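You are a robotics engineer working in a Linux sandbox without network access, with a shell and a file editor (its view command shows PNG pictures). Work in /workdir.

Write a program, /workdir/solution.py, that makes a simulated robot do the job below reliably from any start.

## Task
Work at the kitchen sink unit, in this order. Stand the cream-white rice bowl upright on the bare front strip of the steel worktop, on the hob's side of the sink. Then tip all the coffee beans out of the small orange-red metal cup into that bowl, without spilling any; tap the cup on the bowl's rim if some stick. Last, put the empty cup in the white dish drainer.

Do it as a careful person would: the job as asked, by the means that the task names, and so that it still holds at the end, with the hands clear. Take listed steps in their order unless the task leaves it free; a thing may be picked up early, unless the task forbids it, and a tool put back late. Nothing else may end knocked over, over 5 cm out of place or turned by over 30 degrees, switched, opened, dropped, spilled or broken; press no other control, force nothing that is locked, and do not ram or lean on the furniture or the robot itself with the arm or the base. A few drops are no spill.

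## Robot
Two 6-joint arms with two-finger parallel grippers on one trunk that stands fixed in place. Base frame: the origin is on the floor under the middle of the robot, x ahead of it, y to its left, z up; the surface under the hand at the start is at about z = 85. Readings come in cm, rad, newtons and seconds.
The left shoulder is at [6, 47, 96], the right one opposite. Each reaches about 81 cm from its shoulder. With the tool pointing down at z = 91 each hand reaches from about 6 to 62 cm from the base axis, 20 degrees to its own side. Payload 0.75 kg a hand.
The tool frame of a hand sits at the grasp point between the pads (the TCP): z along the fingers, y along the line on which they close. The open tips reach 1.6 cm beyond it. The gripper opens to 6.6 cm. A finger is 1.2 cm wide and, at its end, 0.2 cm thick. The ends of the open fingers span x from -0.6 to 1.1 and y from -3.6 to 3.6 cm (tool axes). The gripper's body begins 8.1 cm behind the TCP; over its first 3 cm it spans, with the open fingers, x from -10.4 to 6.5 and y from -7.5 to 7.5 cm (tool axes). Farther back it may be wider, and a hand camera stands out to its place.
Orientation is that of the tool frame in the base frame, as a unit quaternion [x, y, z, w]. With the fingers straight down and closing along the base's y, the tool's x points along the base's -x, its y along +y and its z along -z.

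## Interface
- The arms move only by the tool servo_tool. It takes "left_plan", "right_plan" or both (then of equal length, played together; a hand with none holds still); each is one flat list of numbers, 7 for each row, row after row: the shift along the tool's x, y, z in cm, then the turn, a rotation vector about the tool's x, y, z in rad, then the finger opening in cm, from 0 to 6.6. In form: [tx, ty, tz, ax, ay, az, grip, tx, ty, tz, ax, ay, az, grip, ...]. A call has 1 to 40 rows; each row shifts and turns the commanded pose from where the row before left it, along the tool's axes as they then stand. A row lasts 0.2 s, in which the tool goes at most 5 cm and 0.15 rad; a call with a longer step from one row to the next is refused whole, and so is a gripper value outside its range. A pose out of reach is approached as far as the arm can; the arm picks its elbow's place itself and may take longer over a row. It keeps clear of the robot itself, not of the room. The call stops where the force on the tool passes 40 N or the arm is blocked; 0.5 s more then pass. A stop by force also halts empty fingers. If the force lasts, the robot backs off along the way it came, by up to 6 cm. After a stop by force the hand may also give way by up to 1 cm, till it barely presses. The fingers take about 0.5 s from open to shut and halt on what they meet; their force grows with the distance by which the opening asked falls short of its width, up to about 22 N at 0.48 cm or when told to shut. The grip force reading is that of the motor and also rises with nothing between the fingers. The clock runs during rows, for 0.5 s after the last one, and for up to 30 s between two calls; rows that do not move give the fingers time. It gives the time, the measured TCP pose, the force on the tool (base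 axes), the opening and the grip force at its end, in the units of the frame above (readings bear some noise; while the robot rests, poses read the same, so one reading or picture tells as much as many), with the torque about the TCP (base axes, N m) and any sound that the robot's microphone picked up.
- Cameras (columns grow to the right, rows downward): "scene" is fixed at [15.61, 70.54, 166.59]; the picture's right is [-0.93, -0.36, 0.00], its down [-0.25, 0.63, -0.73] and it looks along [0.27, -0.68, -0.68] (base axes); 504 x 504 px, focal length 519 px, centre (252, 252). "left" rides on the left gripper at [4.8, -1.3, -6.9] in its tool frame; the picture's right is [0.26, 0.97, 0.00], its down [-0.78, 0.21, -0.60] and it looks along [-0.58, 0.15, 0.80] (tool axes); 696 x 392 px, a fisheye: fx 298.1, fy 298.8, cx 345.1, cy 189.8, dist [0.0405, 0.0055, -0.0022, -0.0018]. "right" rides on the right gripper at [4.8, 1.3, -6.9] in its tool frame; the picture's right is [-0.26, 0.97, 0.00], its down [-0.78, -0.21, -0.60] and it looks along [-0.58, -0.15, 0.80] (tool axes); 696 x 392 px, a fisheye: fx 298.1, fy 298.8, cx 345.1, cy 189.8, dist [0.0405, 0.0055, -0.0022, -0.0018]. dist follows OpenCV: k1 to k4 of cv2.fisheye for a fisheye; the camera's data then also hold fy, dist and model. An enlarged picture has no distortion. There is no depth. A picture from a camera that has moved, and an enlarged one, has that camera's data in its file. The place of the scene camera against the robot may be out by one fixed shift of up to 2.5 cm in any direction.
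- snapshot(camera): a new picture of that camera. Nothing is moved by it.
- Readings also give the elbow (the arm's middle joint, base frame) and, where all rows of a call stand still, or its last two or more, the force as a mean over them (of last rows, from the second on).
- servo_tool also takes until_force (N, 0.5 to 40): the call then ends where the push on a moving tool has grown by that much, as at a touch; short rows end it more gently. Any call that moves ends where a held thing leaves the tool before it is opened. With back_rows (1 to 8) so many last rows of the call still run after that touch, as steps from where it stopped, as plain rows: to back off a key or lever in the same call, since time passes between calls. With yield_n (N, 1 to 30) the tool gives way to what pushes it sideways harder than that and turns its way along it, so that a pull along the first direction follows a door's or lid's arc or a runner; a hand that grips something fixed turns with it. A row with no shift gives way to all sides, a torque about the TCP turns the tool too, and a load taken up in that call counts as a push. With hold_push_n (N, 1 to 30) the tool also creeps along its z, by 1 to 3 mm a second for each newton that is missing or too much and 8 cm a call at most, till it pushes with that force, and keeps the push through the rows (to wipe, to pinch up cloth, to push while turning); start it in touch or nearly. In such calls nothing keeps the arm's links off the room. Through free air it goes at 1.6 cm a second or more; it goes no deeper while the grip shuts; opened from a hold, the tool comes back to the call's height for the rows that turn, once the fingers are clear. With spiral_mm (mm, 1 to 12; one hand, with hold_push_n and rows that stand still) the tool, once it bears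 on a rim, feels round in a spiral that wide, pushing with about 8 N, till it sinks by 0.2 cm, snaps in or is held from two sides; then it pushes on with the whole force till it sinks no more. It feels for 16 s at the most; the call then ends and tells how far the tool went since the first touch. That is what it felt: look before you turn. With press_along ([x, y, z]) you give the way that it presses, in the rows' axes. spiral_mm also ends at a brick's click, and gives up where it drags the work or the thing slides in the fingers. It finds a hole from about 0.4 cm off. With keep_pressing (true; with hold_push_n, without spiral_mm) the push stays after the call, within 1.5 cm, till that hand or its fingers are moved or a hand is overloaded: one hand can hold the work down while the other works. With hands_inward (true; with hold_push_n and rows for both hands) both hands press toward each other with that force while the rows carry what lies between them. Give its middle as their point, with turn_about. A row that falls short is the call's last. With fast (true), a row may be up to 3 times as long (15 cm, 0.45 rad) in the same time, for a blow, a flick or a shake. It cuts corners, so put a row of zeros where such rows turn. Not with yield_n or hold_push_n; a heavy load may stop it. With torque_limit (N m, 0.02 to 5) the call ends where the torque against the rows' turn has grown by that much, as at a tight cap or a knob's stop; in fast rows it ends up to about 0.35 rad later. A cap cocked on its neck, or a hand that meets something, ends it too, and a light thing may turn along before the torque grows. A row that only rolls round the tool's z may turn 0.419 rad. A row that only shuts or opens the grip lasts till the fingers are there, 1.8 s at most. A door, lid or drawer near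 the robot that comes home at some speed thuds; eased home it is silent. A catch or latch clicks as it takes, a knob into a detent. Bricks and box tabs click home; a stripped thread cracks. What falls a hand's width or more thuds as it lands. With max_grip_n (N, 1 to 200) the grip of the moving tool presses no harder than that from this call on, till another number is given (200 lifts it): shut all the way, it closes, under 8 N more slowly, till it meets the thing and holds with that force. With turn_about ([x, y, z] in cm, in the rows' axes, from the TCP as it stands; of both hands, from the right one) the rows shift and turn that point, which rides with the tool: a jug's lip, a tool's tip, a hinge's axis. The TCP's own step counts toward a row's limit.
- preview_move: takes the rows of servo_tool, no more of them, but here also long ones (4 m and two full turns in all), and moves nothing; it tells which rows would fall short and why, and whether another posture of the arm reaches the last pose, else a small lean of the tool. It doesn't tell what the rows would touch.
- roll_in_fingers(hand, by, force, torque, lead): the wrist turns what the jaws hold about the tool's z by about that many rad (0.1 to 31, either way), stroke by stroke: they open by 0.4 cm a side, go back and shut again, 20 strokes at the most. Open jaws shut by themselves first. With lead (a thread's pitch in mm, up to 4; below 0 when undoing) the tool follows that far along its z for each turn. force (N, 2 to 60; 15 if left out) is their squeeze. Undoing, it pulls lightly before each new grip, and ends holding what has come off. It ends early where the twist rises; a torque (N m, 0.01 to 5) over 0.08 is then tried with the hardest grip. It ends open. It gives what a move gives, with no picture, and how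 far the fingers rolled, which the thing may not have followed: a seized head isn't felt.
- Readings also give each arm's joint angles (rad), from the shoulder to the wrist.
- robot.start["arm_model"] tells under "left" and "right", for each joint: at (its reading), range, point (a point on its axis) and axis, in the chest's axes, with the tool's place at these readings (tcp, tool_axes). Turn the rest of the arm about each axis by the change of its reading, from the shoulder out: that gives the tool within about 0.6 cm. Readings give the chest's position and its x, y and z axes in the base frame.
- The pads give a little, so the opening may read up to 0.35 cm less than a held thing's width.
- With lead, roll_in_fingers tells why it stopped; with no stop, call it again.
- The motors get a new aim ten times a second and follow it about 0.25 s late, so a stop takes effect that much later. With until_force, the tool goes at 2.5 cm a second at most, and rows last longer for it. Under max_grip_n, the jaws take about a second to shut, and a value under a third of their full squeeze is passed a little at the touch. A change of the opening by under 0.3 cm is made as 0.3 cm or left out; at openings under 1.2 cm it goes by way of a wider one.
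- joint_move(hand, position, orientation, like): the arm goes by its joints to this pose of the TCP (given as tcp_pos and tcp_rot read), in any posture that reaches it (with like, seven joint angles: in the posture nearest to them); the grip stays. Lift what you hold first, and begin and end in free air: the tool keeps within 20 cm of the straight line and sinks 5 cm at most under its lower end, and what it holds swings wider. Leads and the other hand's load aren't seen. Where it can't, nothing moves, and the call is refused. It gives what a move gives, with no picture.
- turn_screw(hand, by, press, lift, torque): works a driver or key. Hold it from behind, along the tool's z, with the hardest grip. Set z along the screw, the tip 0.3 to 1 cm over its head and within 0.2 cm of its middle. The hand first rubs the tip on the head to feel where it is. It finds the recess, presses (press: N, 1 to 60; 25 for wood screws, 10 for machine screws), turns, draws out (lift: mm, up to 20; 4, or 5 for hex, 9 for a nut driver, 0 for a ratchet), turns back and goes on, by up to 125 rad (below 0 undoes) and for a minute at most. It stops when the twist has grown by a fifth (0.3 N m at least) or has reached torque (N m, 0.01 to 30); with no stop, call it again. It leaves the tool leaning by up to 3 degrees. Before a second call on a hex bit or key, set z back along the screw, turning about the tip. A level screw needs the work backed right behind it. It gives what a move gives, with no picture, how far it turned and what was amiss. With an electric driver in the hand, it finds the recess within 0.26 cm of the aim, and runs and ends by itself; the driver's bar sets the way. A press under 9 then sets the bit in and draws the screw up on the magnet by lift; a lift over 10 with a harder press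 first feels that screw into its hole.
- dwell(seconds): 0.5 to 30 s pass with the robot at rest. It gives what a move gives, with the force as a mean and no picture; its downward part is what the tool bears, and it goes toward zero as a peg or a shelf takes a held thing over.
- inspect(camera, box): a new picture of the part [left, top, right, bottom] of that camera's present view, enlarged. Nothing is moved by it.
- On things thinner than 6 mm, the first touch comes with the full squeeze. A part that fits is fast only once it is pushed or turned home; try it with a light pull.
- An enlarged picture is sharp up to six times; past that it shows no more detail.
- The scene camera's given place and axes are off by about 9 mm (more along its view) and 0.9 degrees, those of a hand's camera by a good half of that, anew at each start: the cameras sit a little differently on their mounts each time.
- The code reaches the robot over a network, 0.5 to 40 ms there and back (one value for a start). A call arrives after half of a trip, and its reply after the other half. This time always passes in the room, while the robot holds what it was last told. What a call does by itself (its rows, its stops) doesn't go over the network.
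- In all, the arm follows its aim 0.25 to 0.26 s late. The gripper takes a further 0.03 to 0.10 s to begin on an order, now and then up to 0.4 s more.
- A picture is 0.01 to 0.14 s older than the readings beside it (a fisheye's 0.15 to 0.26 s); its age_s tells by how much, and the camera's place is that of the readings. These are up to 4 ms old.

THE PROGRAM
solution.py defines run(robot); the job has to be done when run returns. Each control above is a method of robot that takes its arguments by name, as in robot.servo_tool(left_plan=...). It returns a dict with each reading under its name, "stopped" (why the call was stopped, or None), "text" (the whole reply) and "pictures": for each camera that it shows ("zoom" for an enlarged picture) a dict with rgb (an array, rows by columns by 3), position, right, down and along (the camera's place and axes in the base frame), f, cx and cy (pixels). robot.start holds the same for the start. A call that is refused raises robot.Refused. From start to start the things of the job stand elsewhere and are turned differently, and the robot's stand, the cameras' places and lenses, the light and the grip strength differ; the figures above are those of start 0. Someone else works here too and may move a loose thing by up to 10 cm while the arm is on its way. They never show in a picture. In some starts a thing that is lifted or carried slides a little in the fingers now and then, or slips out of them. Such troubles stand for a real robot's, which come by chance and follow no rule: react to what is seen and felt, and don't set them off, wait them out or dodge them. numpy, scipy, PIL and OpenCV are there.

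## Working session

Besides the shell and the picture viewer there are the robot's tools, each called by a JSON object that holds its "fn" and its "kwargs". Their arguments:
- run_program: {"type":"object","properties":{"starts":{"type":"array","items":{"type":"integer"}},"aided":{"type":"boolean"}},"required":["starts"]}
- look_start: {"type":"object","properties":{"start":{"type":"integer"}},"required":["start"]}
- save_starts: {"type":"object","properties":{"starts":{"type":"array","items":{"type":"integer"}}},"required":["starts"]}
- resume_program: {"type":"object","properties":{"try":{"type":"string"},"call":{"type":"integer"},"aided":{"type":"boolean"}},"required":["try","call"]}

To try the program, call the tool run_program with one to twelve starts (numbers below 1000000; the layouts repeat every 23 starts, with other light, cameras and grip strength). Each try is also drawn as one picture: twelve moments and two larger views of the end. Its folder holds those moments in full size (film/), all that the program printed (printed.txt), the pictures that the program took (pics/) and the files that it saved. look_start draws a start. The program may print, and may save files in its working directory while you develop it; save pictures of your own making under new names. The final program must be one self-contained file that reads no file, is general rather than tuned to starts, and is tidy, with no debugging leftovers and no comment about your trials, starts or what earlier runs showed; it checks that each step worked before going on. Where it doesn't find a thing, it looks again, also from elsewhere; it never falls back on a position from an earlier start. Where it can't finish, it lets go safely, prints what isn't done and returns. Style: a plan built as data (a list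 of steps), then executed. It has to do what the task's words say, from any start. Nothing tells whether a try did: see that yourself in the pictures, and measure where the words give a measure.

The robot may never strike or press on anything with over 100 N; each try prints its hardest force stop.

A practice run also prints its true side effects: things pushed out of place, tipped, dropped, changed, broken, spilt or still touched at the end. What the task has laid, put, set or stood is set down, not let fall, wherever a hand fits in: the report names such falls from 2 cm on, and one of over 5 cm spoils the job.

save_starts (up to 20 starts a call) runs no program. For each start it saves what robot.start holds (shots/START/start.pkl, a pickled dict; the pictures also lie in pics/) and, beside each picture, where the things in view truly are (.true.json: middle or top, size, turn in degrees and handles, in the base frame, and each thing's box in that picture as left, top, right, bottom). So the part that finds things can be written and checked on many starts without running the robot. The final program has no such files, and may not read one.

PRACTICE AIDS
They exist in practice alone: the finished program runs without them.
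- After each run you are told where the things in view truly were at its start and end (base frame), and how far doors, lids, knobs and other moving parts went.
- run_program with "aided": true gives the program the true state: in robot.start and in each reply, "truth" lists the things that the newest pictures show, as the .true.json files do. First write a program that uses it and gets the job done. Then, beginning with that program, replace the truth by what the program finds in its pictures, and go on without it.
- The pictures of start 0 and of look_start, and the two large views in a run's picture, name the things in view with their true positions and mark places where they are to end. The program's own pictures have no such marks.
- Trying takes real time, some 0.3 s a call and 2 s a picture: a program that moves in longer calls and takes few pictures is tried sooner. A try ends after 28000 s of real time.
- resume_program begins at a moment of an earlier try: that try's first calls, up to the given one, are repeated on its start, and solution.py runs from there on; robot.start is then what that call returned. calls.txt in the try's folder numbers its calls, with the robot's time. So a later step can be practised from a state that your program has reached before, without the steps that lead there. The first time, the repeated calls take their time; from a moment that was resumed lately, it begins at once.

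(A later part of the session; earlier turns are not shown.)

View /tmp/a.png

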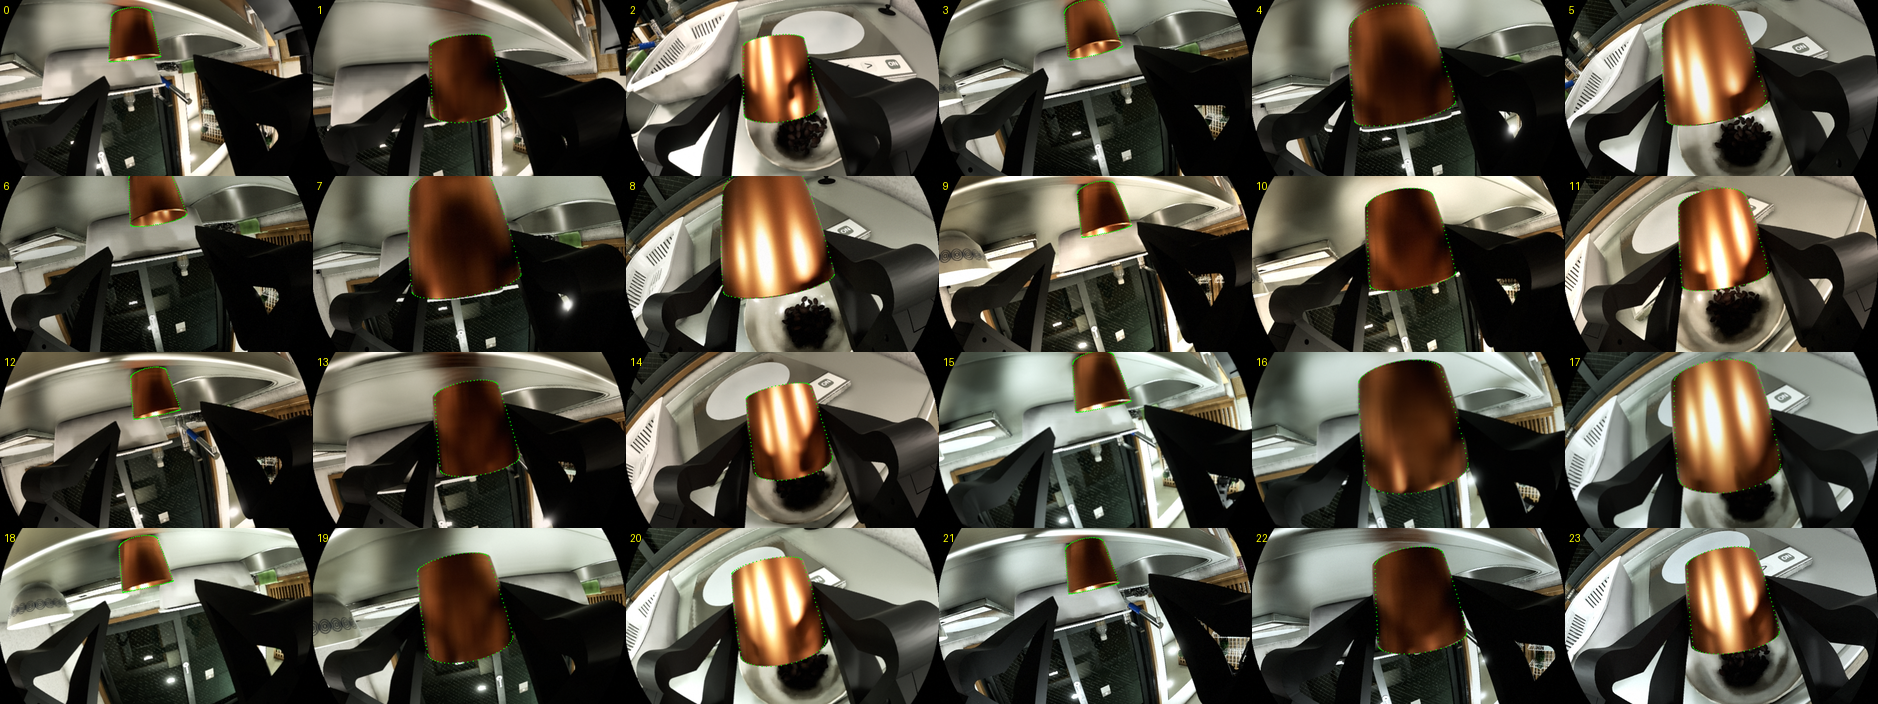

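```bash
cd /workdir && ls -la . src dev runs && cat src/00_head.py src/10_geom.py
```

```text
.:
total 60
drwxr-xr-x  8 agent agent  4096 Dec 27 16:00 .
drwxr-xr-x 22 root  root   4096 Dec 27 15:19 ..
-rw-r--r--  1 agent agent  1136 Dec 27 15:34 cams.py
drwxr-xr-x  2 agent agent  4096 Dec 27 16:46 dev
drwxr-xr-x  2 agent agent  4096 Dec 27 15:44 pics
drwxr-xr-x 32 agent agent  4096 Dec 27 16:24 runs
-rw-r--r--  1 agent agent   380 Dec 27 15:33 sheet2.py
drwxr-xr-x 25 agent agent  4096 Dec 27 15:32 shots
-rw-r--r--  1 agent agent 14487 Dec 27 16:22 solution.py
drwxr-xr-x  2 agent agent  4096 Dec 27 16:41 src
drwxr-xr-x  3 agent agent  4096 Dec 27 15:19 start0
-rw-r--r--  1 agent agent  1299 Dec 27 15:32 tab.py

dev:
total 124
drwxr-xr-x 2 agent agent  4096 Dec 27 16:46 .
drwxr-xr-x 8 agent agent  4096 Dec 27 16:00 ..
-rw-r--r-- 1 agent agent 10120 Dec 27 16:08 aided.py
-rw-r--r-- 1 agent agent  1662 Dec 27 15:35 base0.py
-rw-r--r-- 1 agent agent  2898 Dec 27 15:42 base1.py
-rw-r--r-- 1 agent agent  2696 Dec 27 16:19 cal1.py
-rw-r--r-- 1 agent agent  2419 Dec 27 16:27 cal2.py
-rw-r--r-- 1 agent agent   440 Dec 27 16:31 cal3.py
-rw-r--r-- 1 agent agent   695 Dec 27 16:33 cal4.py
-rw-r--r-- 1 agent agent  1648 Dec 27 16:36 cal5.py
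-rw-r--r-- 1 agent agent  1511 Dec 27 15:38 cam.py
-rw-r--r-- 1 agent agent  1325 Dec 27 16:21 des.py
-rw-r--r-- 1 agent agent  1360 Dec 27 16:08 devhooks.py
-rw-r--r-- 1 agent agent  1610 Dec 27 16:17 errfit.py
-rw-r--r-- 1 agent agent  1827 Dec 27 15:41 kin.py
-rw-r--r-- 1 agent agent   297 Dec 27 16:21 lib.py
-rw-r--r-- 1 agent agent   763 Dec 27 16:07 logs.py
-rw-r--r-- 1 agent agent   879 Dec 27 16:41 pv.py
-rw-r--r-- 1 agent agent   752 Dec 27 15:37 sheet.py
-rw-r--r-- 1 agent agent  1241 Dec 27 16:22 survey.py
-rw-r--r-- 1 agent agent   654 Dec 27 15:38 t1.py
-rw-r--r-- 1 agent agent  1898 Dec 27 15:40 t2.py
-rw-r--r-- 1 agent agent  1518 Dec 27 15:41 t3.py
-rw-r--r-- 1 agent agent   470 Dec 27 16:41 t5.py
-rw-r--r-- 1 agent agent  2141 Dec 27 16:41 t6.py
-rw-r--r-- 1 agent agent  1791 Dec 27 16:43 t7.py
-rw-r--r-- 1 agent agent  2350 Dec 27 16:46 t8.py
-rw-r--r-- 1 agent agent  1679 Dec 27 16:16 tr.py
-rw-r--r-- 1 agent agent   543 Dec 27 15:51 two.py

runs:
total 128
drwxr-xr-x 32 agent agent 4096 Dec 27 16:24 .
drwxr-xr-x  8 agent agent 4096 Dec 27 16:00 ..
drwxr-xr-x  3 agent agent 4096 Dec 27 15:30 002_start1
drwxr-xr-x  4 agent agent 4096 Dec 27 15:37 004_start0
drwxr-xr-x  4 agent agent 4096 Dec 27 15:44 005_start0
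drwxr-xr-x  4 agent agent 4096 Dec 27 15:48 006_start0
drwxr-xr-x  4 agent agent 4096 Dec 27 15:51 007_start0
drwxr-xr-x  4 agent agent 4096 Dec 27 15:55 008_start0
drwxr-xr-x  4 agent agent 4096 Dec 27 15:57 009_start0
drwxr-xr-x  4 agent agent 4096 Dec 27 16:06 010_start23
drwxr-xr-x  4 agent agent 4096 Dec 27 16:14 011_start24
drwxr-xr-x  4 agent agent 4096 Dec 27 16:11 011_start25
drwxr-xr-x  4 agent agent 4096 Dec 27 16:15 011_start26
drwxr-xr-x  4 agent agent 4096 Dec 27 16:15 011_start27
drwxr-xr-x  4 agent agent 4096 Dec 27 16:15 011_start28
drwxr-xr-x  4 agent agent 4096 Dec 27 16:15 011_start29
drwxr-xr-x  4 agent agent 4096 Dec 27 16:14 011_start30
drwxr-xr-x  4 agent agent 4096 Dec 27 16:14 011_start31
drwxr-xr-x  4 agent agent 4096 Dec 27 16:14 011_start32
drwxr-xr-x  4 agent agent 4096 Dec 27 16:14 011_start33
drwxr-xr-x  4 agent agent 4096 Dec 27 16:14 011_start35
drwxr-xr-x  4 agent agent 4096 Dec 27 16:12 011_start36
drwxr-xr-x  4 agent agent 4096 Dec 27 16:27 012_start24
drwxr-xr-x  4 agent agent 4096 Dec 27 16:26 012_start26
drwxr-xr-x  4 agent agent 4096 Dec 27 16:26 012_start27
drwxr-xr-x  4 agent agent 4096 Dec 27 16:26 012_start28
drwxr-xr-x  4 agent agent 4096 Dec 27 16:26 012_start29
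drwxr-xr-x  4 agent agent 4096 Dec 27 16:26 012_start30
drwxr-xr-x  4 agent agent 4096 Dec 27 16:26 012_start31
drwxr-xr-x  4 agent agent 4096 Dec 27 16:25 012_start32
drwxr-xr-x  4 agent agent 4096 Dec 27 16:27 012_start33
drwxr-xr-x  4 agent agent 4096 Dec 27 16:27 012_start36

src:
total 44
drwxr-xr-x 2 agent agent 4096 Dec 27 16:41 .
drwxr-xr-x 8 agent agent 4096 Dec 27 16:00 ..
-rw-r--r-- 1 agent agent 1296 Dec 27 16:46 00_head.py
-rw-r--r-- 1 agent agent 4384 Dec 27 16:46 10_geom.py
-rw-r--r-- 1 agent agent 8983 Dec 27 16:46 15_sight.py
-rw-r--r-- 1 agent agent 8733 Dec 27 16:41 20_arm.py
"""Stand the rice bowl on the worktop, pour the coffee beans into it, put the cup in the drainer.

The job is the list PLAN at the end of this file. Lengths are in cm and angles in degrees unless
noted; places are in the robot's base frame. A vessel's frame lies at the middle of its mouth.
"""
import itertools
from functools import cached_property
from typing import Callable, NamedTuple

import cv2
import numpy as np
from scipy import ndimage
from scipy.optimize import least_squares
from scipy.signal import fftconvolve
from scipy.spatial.transform import Rotation

# Sizes of the kitchen's things.
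WORKTOP_Z = 85.0
CUP_HEIGHT, CUP_RIM_R, CUP_FOOT_R = 5.1, 2.92, 2.28
BOWL_HEIGHT, BOWL_RIM_R, BOWL_FOOT_R = 5.9, 5.75, 2.6
BOWL_WALL_LEAN = 23.0
DRAINER_TOP_Z, DRAINER_FLOOR_Z = 94.6, 86.1
DRAINER_OUTSIDE = (17.7, 14.55, 5.8)    # half length, half width, corner radius
DRAINER_INSIDE = (15.6, 12.6, 4.0)
DRAINER_TAB = (1.05, 5.8)               # overhang and half width of the tab at either end
HOB_TOP_Z, HOB_RING_R = 86.6, 11.3
STRIP_FROM_HOB = (-25.0, 2.8)           # from the middle of the hob's ring to that of the strip

MAP_STEP = 0.25
OPEN = 6.6
UP = np.array([0.0, 0.0, 1.0])


class Trouble(Exception):
    """A step did not work out; the message says what was seen or felt."""


# ---------------------------------------------------------------- geometry

class Pose(NamedTuple):
    """Place and axes (the columns of a matrix) of a frame."""
    p: np.ndarray
    R: np.ndarray

    def shifted(self, by):
        return Pose(self.p + by, self.R)

    def backed(self, distance):
        return self.shifted(-distance * self.R[:, 2])

    def then(self, local):
        return Pose(self.to_world(local.p), self.R @ local.R)

    def inverse(self):
        return Pose(-self.p @ self.R, self.R.T)

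    def to_world(self, points):
        return self.p + np.asarray(points) @ self.R.T

    def to_local(self, points):
        return (np.asarray(points) - self.p) @ self.R


def sin(angle):
    return np.sin(np.radians(angle))


def cos(angle):
    return np.cos(np.radians(angle))


def norm(v):
    return np.linalg.norm(v, axis=-1)


def unit(v):
    return v / np.maximum(np.linalg.norm(v, axis=-1, keepdims=True), 1e-9)


def flat(v):
    return np.array([v[0], v[1], 0.0])


def at_height(v, z):
    return np.array([v[0], v[1], z])


def bearing(v):
    return np.degrees(np.arctan2(v[1], v[0]))


def angle_between(a, b):
    return np.degrees(np.arccos(np.clip(unit(a) @ unit(b), -1, 1)))


def rot_z(a):
    return np.array([[cos(a), -sin(a), 0], [sin(a), cos(a), 0], [0, 0, 1]])


def rot_y(a):
    return np.array([[cos(a), 0, sin(a)], [0, 1, 0], [-sin(a), 0, cos(a)]])


def turn(rotation_vector):
    return cv2.Rodrigues(np.asarray(rotation_vector, float))[0]


def turn_between(a, b):
    """The smallest rotation that takes direction a to direction b."""
    return turn(unit(np.cross(a, b)) * np.radians(angle_between(a, b)))


def tool_axes(yaw, lean, roll=0.0):
    """Fingers down, then swung forward by lean toward the bearing yaw, then rolled."""
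    return rot_z(yaw) @ rot_y(180 - lean) @ rot_z(roll)


def line(start, end, step, swing):
    """Poses from start (left out) to end, at most step cm and swing rad apart."""
    spin = Rotation.from_matrix(start.R.T @ end.R).as_rotvec()
    n = max(1, int(np.ceil(max(norm(end.p - start.p) / step, norm(spin) / swing))))
    return [Pose(start.p + (end.p - start.p) * k / n, start.R @ turn(spin * k / n))
            for k in range(1, n + 1)]


def best_of(options):
    """Of (merit, choice) pairs the choice with the highest merit; None if there are none."""
    return max(options, key=lambda option: option[0], default=(0, None))[1]


def block(*spans):
    """A grid of points that fills a box."""
    axes = [np.linspace(a, b, int((b - a) / 1.5) + 2) for a, b in spans]
    return np.stack(np.meshgrid(*axes), -1).reshape(-1, 3)


def ring(radius, z=0.0, count=72):
    a = np.linspace(0, 360, count, endpoint=False)
    return np.c_[radius * cos(a), radius * sin(a), np.full(count, z)]


def rounded_box(shape, count=160):
    """Points spread evenly round a rounded rectangle about the origin."""
    corners = ring(shape[2], count=40) @ rot_z(4.5).T
    corners += np.sign(corners) * (shape[0] - shape[2], shape[1] - shape[2], 0)
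    corners = np.vstack([corners, corners[0]])
    run = np.r_[0, np.cumsum(norm(np.diff(corners, axis=0)))]
    return np.stack([np.interp(np.linspace(0, run[-1], count, endpoint=False), run, c) for c in corners.T], 1)


def rounded_box_distance(points, shape):
    """Signed level distance of points from a rounded rectangle about the origin."""
    q = np.abs(points[:, :2]) - np.array(shape[:2]) + shape[2]
    return norm(np.maximum(q, 0)) + np.minimum(q.max(1), 0) - shape[2]


def drainer_clearance(drainer, points):
    """How far the nearest of the points keeps off the drainer's walls."""
    q = drainer.to_local(points)
    inside = -rounded_box_distance(q, DRAINER_INSIDE) + 0.2 * np.clip(q[:, 2], -9, 0)
    outside = rounded_box_distance(q, np.add(DRAINER_OUTSIDE, (1.5, 0, 0)))
    beside, above = np.maximum(inside, outside), q[:, 2] - 0.2
    gap = np.hypot(np.maximum(beside, 0), np.maximum(above, 0))
    return np.where(gap > 0, gap, np.maximum(beside, above)).min()


def vessel_clearance(rim_centre, radius, points):
    """How far the nearest of the points keeps off an upright vessel, taken as a full cylinder."""
    q = points - rim_centre
    beside, above = norm(q[:, :2]) - radius, q[:, 2]
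    gap = np.hypot(np.maximum(beside, 0), np.maximum(above, 0))
    return np.where(gap > 0, gap, np.maximum(beside, above)).min()
```

```bash
cd /workdir && cat src/15_sight.py src/20_arm.py
```

```text
# ---------------------------------------------------------------- sight

class View:
    """A picture, with the pose of its camera (axes: right, down, along)."""

    def __init__(self, picture):
        self.rgb = picture["rgb"]
        axes = np.c_[picture["right"], picture["down"], picture["along"]]
        self.pose = Pose(np.array(picture["position"], float), Rotation.from_matrix(axes).as_matrix())
        self.focal = np.array([picture["f"], picture.get("fy", picture["f"])])
        self.centre = np.array([picture["cx"], picture["cy"]])
        self.angles = np.linspace(0, 1.5, 600)
        if picture.get("model") == "fisheye":
            self.radii = self.angles * np.polyval([*picture["dist"][::-1], 1], self.angles ** 2)
        else:
            self.radii = np.tan(self.angles)

    def pixels(self, points):
        q = self.pose.to_local(points)
        radius = np.interp(np.arctan2(norm(q[..., :2]), q[..., 2]), self.angles, self.radii)
        return self.centre + self.focal * unit(q[..., :2]) * radius[..., None]

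    def rays(self, pixels):
        """Directions of pixels in the camera's own axes."""
        q = (pixels - self.centre) / self.focal
        angle = np.interp(norm(q), self.radii, self.angles)
        return np.c_[unit(q) * np.sin(angle)[:, None], np.cos(angle)]

    @cached_property
    def colour(self):
        """The picture, smoothed and freed of its colour cast."""
        rgb = cv2.GaussianBlur(self.rgb.astype(np.float32), (0, 0), 0.8)
        mean = rgb.mean(2)
        neutral = (mean > 90) & (rgb.max(2) < 250) & (np.ptp(rgb, axis=2) < 0.3 * mean)
        return rgb / np.median(rgb[neutral] / mean[neutral, None], axis=0) if neutral.any() else rgb

    @cached_property
    def grey(self):
        return self.colour.mean(2)

    @cached_property
    def red(self):
        return self.colour[..., 0] - self.colour[..., 1]

    @cached_property
    def copper(self):
        """1 within the hull of each copper-coloured patch, else 0."""
        mask = (self.red > 0.23 * (self.colour[..., :2].sum(2) + 16)).astype(np.uint8)
        mask = cv2.morphologyEx(mask, cv2.MORPH_CLOSE, np.ones((7, 7)))
        for patch in cv2.findContours(mask, cv2.RETR_EXTERNAL, cv2.CHAIN_APPROX_SIMPLE)[0]:
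            cv2.fillConvexPoly(mask, cv2.convexHull(patch), 1)
        return mask.astype(np.float32)


def sample(layer, pixels):
    """A layer's values at a grid of pixels; NaN outside the picture."""
    return cv2.remap(layer, pixels.astype(np.float32), None, cv2.INTER_LINEAR, borderValue=np.nan)


def feature_matches(views):
    """Spots seen in two views: the two views' numbers and the two rays, leaving out the fingers."""
    room = (np.sort([view.grey for view in views], axis=0)[-2] > 90).astype(np.uint8)
    room = cv2.erode(room, np.ones((9, 9)))
    sift, features, matches = cv2.SIFT_create(contrastThreshold=0.015), [], []
    for view in views:
        lit = 255 * (cv2.cvtColor(view.rgb, cv2.COLOR_RGB2GRAY) / 255) ** 0.7
        spots, looks = sift.detectAndCompute(lit.astype(np.uint8), room)
        if len(spots) < 10:
            raise Trouble("a hand camera shows next to nothing")
        features.append((view.rays(np.array([s.pt for s in spots]) - 0.25), unit(np.sqrt(looks))))
    for (i, (rays_i, looks_i)), (j, (rays_j, looks_j)) in itertools.combinations(enumerate(features), 2):
        unlike = 1 - looks_i @ looks_j.T
        best, (first, second) = unlike.argmin(1), np.partition(unlike, 1, axis=1)[:, :2].T
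        sure = (first < 0.64 * second) & (unlike.argmin(0)[best] == np.arange(len(best)))
        matches.append(np.c_[np.tile([i, j], (sure.sum(), 1)), rays_i[sure], rays_j[best[sure]]])
    matches = np.unique(np.vstack(matches), axis=0)
    return *matches[:, :2].T.astype(int), matches[:, 2:5], matches[:, 5:]


def ground_grid(z):
    """Points of a level plane over the whole work area, MAP_STEP apart."""
    x, y = np.meshgrid(np.arange(10, 90, MAP_STEP), np.arange(-70, 50, MAP_STEP))
    return np.stack([x, y, np.full_like(x, z)], -1)


def search_loops(views, loops, heights, yaws=(0,)):
    """The level pose at which closed rows of points best follow the pictures' edges."""
    half = int(norm(np.vstack(loops)).max() / MAP_STEP) + 2
    options = []
    for z in heights:
        grid = ground_grid(z)
        edges = np.zeros(grid.shape[:2], complex)
        for view in views:
            dy, dx = np.nan_to_num(np.gradient(sample(view.grey, view.pixels(grid))))
            edges += (dx + 1j * dy) ** 2 / (dx * dx + dy * dy + 16)
        for yaw in yaws:
            template = np.zeros((2 * half + 1,) * 2, complex)
            for loop in (loop @ rot_z(yaw).T for loop in loops):
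                along = unit(np.roll(loop, -1, 0) - np.roll(loop, 1, 0))
                columns, rows = np.round(half - loop[:, :2] / MAP_STEP).astype(int).T
                np.add.at(template, (rows, columns), (along[:, 1] + 1j * along[:, 0]) ** 2)
            score = ndimage.gaussian_filter(fftconvolve(edges, template, "same").real, 0.7)
            options.append((score.max(), Pose(grid.reshape(-1, 3)[score.argmax()], rot_z(yaw))))
    return best_of(options)


def search_cup(views):
    """The upright pose at which the pictures' copper patches overlap the most."""
    grid = ground_grid(WORKTOP_Z + 3)
    votes = sum(np.nan_to_num(sample(view.copper, view.pixels(grid))) for view in views)
    votes = ndimage.gaussian_filter(votes, 2 / MAP_STEP)
    return Pose(grid.reshape(-1, 3)[votes.argmax()] + 2.3 * UP, np.eye(3))


def fit_outline(views, outline, guess, spread, layer="grey"):
    """Shift and turn a thing till its outline lies on the pictures' edges.

    outline(eye) gives points and their neighbours along the outline, in the thing's own frame.
    spread is how far the guess may be out: cm along, then degrees about, its three axes.
    Gives the pose and, for each view, the share of the outline that is borne out.
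    """
    def posed(x):
        return Pose(guess.to_world(x[:3] * spread[:3]), guess.R @ turn(np.radians(x[3:] * spread[3:])))

    def misses(x):
        pose = posed(x)
        return [((view.pixels(pose.to_world(points)) - seen) * across).sum(1)
                for view, points, seen, across in edges]

    def cost(x):
        miss = np.concatenate(misses(x)) / (reach * 3)
        return np.r_[miss / np.sqrt(1 + miss ** 2), x]

    x, spread = np.zeros(6), np.array(spread, float)
    for reach in (2.0, 1.4, 1.0, 0.6, 0.35, 0.25)[0 if spread.min() < 0 or spread[0] > 1 else 2:]:
        edges, counts = [], []
        for view in views:
            pose = posed(x)
            points, neighbours = outline(pose.to_local(view.pose.p))
            at = view.pixels(pose.to_world(points))
            across = unit(view.pixels(pose.to_world(neighbours)) - at)[:, ::-1] * (-1, 1)
            across *= np.sign(((at - at.mean(0)) * across).sum(1, keepdims=True))
            width = max(3, int(reach * view.focal[0] / norm(pose.p - view.pose.p)))
            steps = np.arange(-width, width + 0.1, 0.5)
            slope = np.gradient(sample(getattr(view, layer), at[:, None] + steps[:, None] * across[:, None]), axis=1)
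            slope = np.nan_to_num(np.abs(slope) if layer == "grey" else -slope)
            strength = np.sqrt(np.maximum(slope, 0)) * (1 - 0.5 * (steps / width) ** 2)
            pick = strength.argmax(1)
            clear = (slope[np.arange(len(at)), pick] > 0.8) & (np.abs(steps[pick]) < width)
            edges.append((view, points[clear], (at + steps[pick, None] * across)[clear], across[clear]))
            counts.append(len(points))
        x = least_squares(cost, x, max_nfev=12).x
    pose = posed(x)
    return pose, np.array([(np.abs(miss) < max(1.0, 0.1 * view.focal[0] / norm(pose.p - view.pose.p))).sum() / count
                           for view, miss, count in zip(views, misses(x), counts)])


def loops_outline(loops):
    """The outline of a thing that shows the same closed loops from every side."""
    points, neighbours = np.vstack(loops), np.vstack([np.roll(loop, -1, 0) for loop in loops])
    return lambda eye: (points, neighbours)


def cup_outline(eye):
    """The cup's silhouette as seen from eye. The cup's frame is at the middle of its mouth."""
    rim, foot = ring(CUP_RIM_R), ring(CUP_FOOT_R, -CUP_HEIGHT)
    facing = ((eye - rim) * ring(1, (CUP_FOOT_R - CUP_RIM_R) / CUP_HEIGHT)).sum(1) > 0
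    pairs = [(loop[shows], np.roll(loop, -1, 0)[shows])
             for loop, shows in ((rim, facing != (eye[2] > 0)), (foot, facing != (eye[2] < -CUP_HEIGHT)))]
    for k in np.flatnonzero(facing != np.roll(facing, 1)):
        side = np.linspace(rim[k], foot[k], 20)
        pairs.append((side[1:-1], side[2:]))
    return tuple(map(np.vstack, zip(*pairs)))


def drainer_loops():
    outside = rounded_box(DRAINER_OUTSIDE)
    outside[:, 0] += np.sign(outside[:, 0]) * DRAINER_TAB[0] * (np.abs(outside[:, 1]) < DRAINER_TAB[1])
    return [outside, rounded_box(DRAINER_INSIDE)]
# ---------------------------------------------------------------- arms

class Arm:
    """One arm: its kinematics, its readings and its moves."""

    def __init__(self, robot, side):
        self.robot, self.side = robot, side
        self.sign = 1 if side == "left" else -1
        model = robot.start["arm_model"][side]
        shoulder, elbow, wrist = (np.array(model["point"][k]) for k in (1, 3, 5))
        self.shoulder = shoulder + robot.start["chest position"]
        self.upper, self.fore = norm(elbow - shoulder), norm(wrist - elbow)
        self.hand = norm(model["tcp"] - wrist)
        self.offsets = np.zeros(6)
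        self.read(robot.start)
        self.told_mount = self.mount = self.pose.inverse().then(View(robot.start["pictures"][side]).pose)
        self.aim = self.goal = self.pose
        self.grip = OPEN

    def read(self, reply):
        rotation = Rotation.from_quat(reply[self.side + "_tcp_rot"]).as_matrix()
        self.pose = Pose(np.array(reply[self.side + "_tcp_pos"]), rotation)
        self.gap = reply[self.side + "_finger_gap"]
        self.force = np.array(reply[self.side + "_wrist_force"])

    def joints(self, pose):
        """Bearing, slopes of upper arm and forearm (from upright) and the three wrist angles."""
        w = pose.backed(self.hand).p - self.shoulder
        d, a, b = norm(w), self.upper, self.fore
        slope = np.arctan2(norm(w[:2]), w[2])
        upper = slope - np.arccos(np.clip((a * a + d * d - b * b) / (2 * a * d), -1, 1))
        fore = slope + np.arccos(np.clip((b * b + d * d - a * a) / (2 * b * d), -1, 1))
        m = (rot_z(bearing(w)) @ rot_y(np.degrees(fore))).T @ pose.R
        wrist = np.arctan2(m[1, 2], m[0, 2]), np.arccos(np.clip(m[2, 2], -1, 1)), np.arctan2(m[2, 1], -m[2, 0])
        return np.r_[bearing(w), np.degrees([upper, fore, *wrist])]

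    def chain(self, q):
        """Elbow, wrist and tool pose at these joint angles."""
        elbow = self.shoulder + self.upper * (rot_z(q[0]) @ rot_y(q[1]))[:, 2]
        forearm = rot_z(q[0]) @ rot_y(q[2])
        wrist = elbow + self.fore * forearm[:, 2]
        axes = forearm @ rot_z(q[3]) @ rot_y(q[4]) @ rot_z(q[5])
        return elbow, wrist, Pose(wrist + self.hand * axes[:, 2], axes)

    def place_camera(self, view):
        """Put a view of this hand's camera where it truly was taken."""
        view.pose = self.chain(view.joints + self.offsets)[2].then(self.mount)
        return view

    def calibrate(self, views):
        """Find the joints' offsets and the camera's true mount, so that the views agree."""
        def apply(x):
            self.offsets = np.r_[0, x[:5] * (1, 1, 3, 3, 3)]
            self.mount = Pose(self.told_mount.p + 0.5 * x[5:8], turn(0.007 * x[8:]) @ self.told_mount.R)
            places, axes = map(np.array, zip(*(self.place_camera(view).pose for view in views)))
            a, b, base = (axes[i] @ rays_i[..., None])[..., 0], (axes[j] @ rays_j[..., None])[..., 0], places[j] - places[i]
            plane_a, plane_b = np.cross(base, a), np.cross(base, b)
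            return np.degrees((plane_a * b).sum(1) / np.hypot(norm(plane_a), norm(plane_b)))

        def cost(x):
            miss = apply(x) / tolerance
            return np.r_[miss / np.sqrt(1 + miss ** 2 / 2), 2 * x]

        i, j, rays_i, rays_j = feature_matches(views)
        x = np.zeros(11)
        for tolerance in (2, 1, 0.5, 0.25, 0.12):
            x = least_squares(cost, x, max_nfev=20).x
        return (np.abs(apply(x)) < 0.2).sum()

    def slack(self, *poses):
        """Room left to the arm's nearest limit over these poses; 6 degrees count as 1 cm."""
        room = []
        for pose in poses:
            w = pose.backed(self.hand).p - self.shoulder
            q = self.joints(pose)
            angles = min(79 - q[1], 160 - abs(q[3]), q[4] - 12, 122 - q[4], 168 - abs(q[5]),
                         100 - abs(q[0]))
            room.append(min(self.upper + self.fore - 0.6 - norm(w), (norm(w[:2]) - 14) / 2, angles / 6))
        return min(room)

    def body(self, gap):
        """Points that stand for the hand, in the tool frame."""
        fingers = [[x * (0.6 + 2 * t), y * (gap / 2 + 0.2 + 2.2 * t), 1.6 - 9.6 * t]
                   for t in np.linspace(0, 1, 9) for x in (-1, 0, 1) for y in (-1, 1)]
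        lens = -1.3 * self.sign
        return np.vstack([fingers,
                          block((-2.4, 2.4), (-7.5, 7.5), (-11, -8.1)),
                          block((-10.4, -5), (-2.3, 2.3), (-13.5, -9.5)),
                          block((4.2, 6.5), (lens - 1, lens + 1), (-9, -6.7)),
                          block((-3, 3), (-3, 3), (-23, -11))])

    def send(self, poses, rest=0, **options):
        """Command one pose a row, then rest rows. Gives the reason of an early stop, or None."""
        poses = list(poses) + [poses[-1] if poses else self.aim] * rest
        for first in range(0, len(poses), 40):
            plan = []
            for pose in poses[first:first + 40]:
                spin = Rotation.from_matrix(self.aim.R.T @ pose.R).as_rotvec()
                plan += [*self.aim.to_local(pose.p), *spin, self.grip]
                self.aim = pose
            reply = self.robot.servo_tool(**{self.side + "_plan": [float(v) for v in plan]}, **options)
            self.read(reply)
            dev_reply(self, reply)
            if reply["stopped"] or "out of reach" in reply["text"]:
                self.aim = self.goal = self.pose
                return reply["stopped"] or "out of reach"
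        return None

    def move(self, *goals, step=2.5, swing=0.12, rest=0, trim=False):
        """Go through the goals in straight lines. With trim, the present lead of the aim is kept."""
        lead = self.aim.p - self.goal.p if trim else np.zeros(3)
        poses = [self.aim]
        for goal in goals:
            poses += line(poses[-1], goal.shifted(lead), step, swing)
        self.goal = goals[-1]
        stopped = self.send(poses[1:], rest)
        if stopped:
            raise Trouble(f"the {self.side} arm was stopped: {stopped}")

    def travel(self, goal, rest=2):
        """Swing the empty hand to a pose in free air, by way of the joints, without sagging."""
        start, end = self.joints(self.aim), self.joints(goal)
        poses = []
        for t in np.linspace(0, 1, 13)[1:-1]:
            pose = self.chain(start + t * (end - start))[2]
            floor = self.aim.p[2] + t * (goal.p[2] - self.aim.p[2])
            poses.append(pose.shifted(UP * max(0.0, floor - pose.p[2])))
        self.move(*poses, goal, step=4, swing=0.14, rest=rest)

    def correct(self, gain=1.0):
        """Lead the aim by what the soft joints fall short of the goal."""
        lead = self.aim.p - self.goal.p + gain * (self.goal.p - self.pose.p)
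        self.aim_lead = lead * min(1.0, 1.8 / max(norm(lead), 1e-9))
        return self.aim_lead

    def settle(self, within=0.15, tries=4):
        """Nudge the aim till the tool is read at the goal."""
        for _ in range(tries):
            if norm(self.goal.p - self.pose.p) < within:
                break
            self.send(line(self.aim, self.goal.shifted(self.correct(0.9)), 1.0, 0.1), rest=1)

    def track(self, goals, rows=4, step=1.0, swing=0.06):
        """Follow a path closely: a few rows a call, with a correction after each call."""
        path = [self.goal]
        for goal in goals:
            path += line(path[-1], goal, step, swing)
        for first in range(1, len(path), rows):
            part = path[first:first + rows]
            old, new = self.aim.p - self.goal.p, self.correct(0.7)
            self.goal = part[-1]
            stopped = self.send([pose.shifted(old + (new - old) * (k + 1) / len(part))
                                 for k, pose in enumerate(part)])
            if stopped:
                raise Trouble(f"the {self.side} arm was stopped: {stopped}")

        self.grip = opening
        self.send([], rest=4)

    def lower_to_touch(self, lowest):
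        """Sink in small steps till the tool no longer follows, then take the push off again."""
        stalled = 0
        while stalled < 2:
            if self.pose.p[2] < lowest:
                raise Trouble("nothing was met where the thing should come to stand")
            height = self.pose.p[2]
            self.goal = self.goal.shifted(-0.3 * UP)
            if self.send(line(self.aim, self.aim.shifted(-0.3 * UP), 0.15, 0.1)):
                break
            behind = self.pose.p[2] - self.aim.p[2]
            stalled = stalled + 1 if height - self.pose.p[2] < 0.12 and behind > 0.5 else 0
        self.goal = Pose(self.pose.p, self.goal.R)
        self.send([self.aim.shifted(0.3 * stalled * UP)], rest=1)
```

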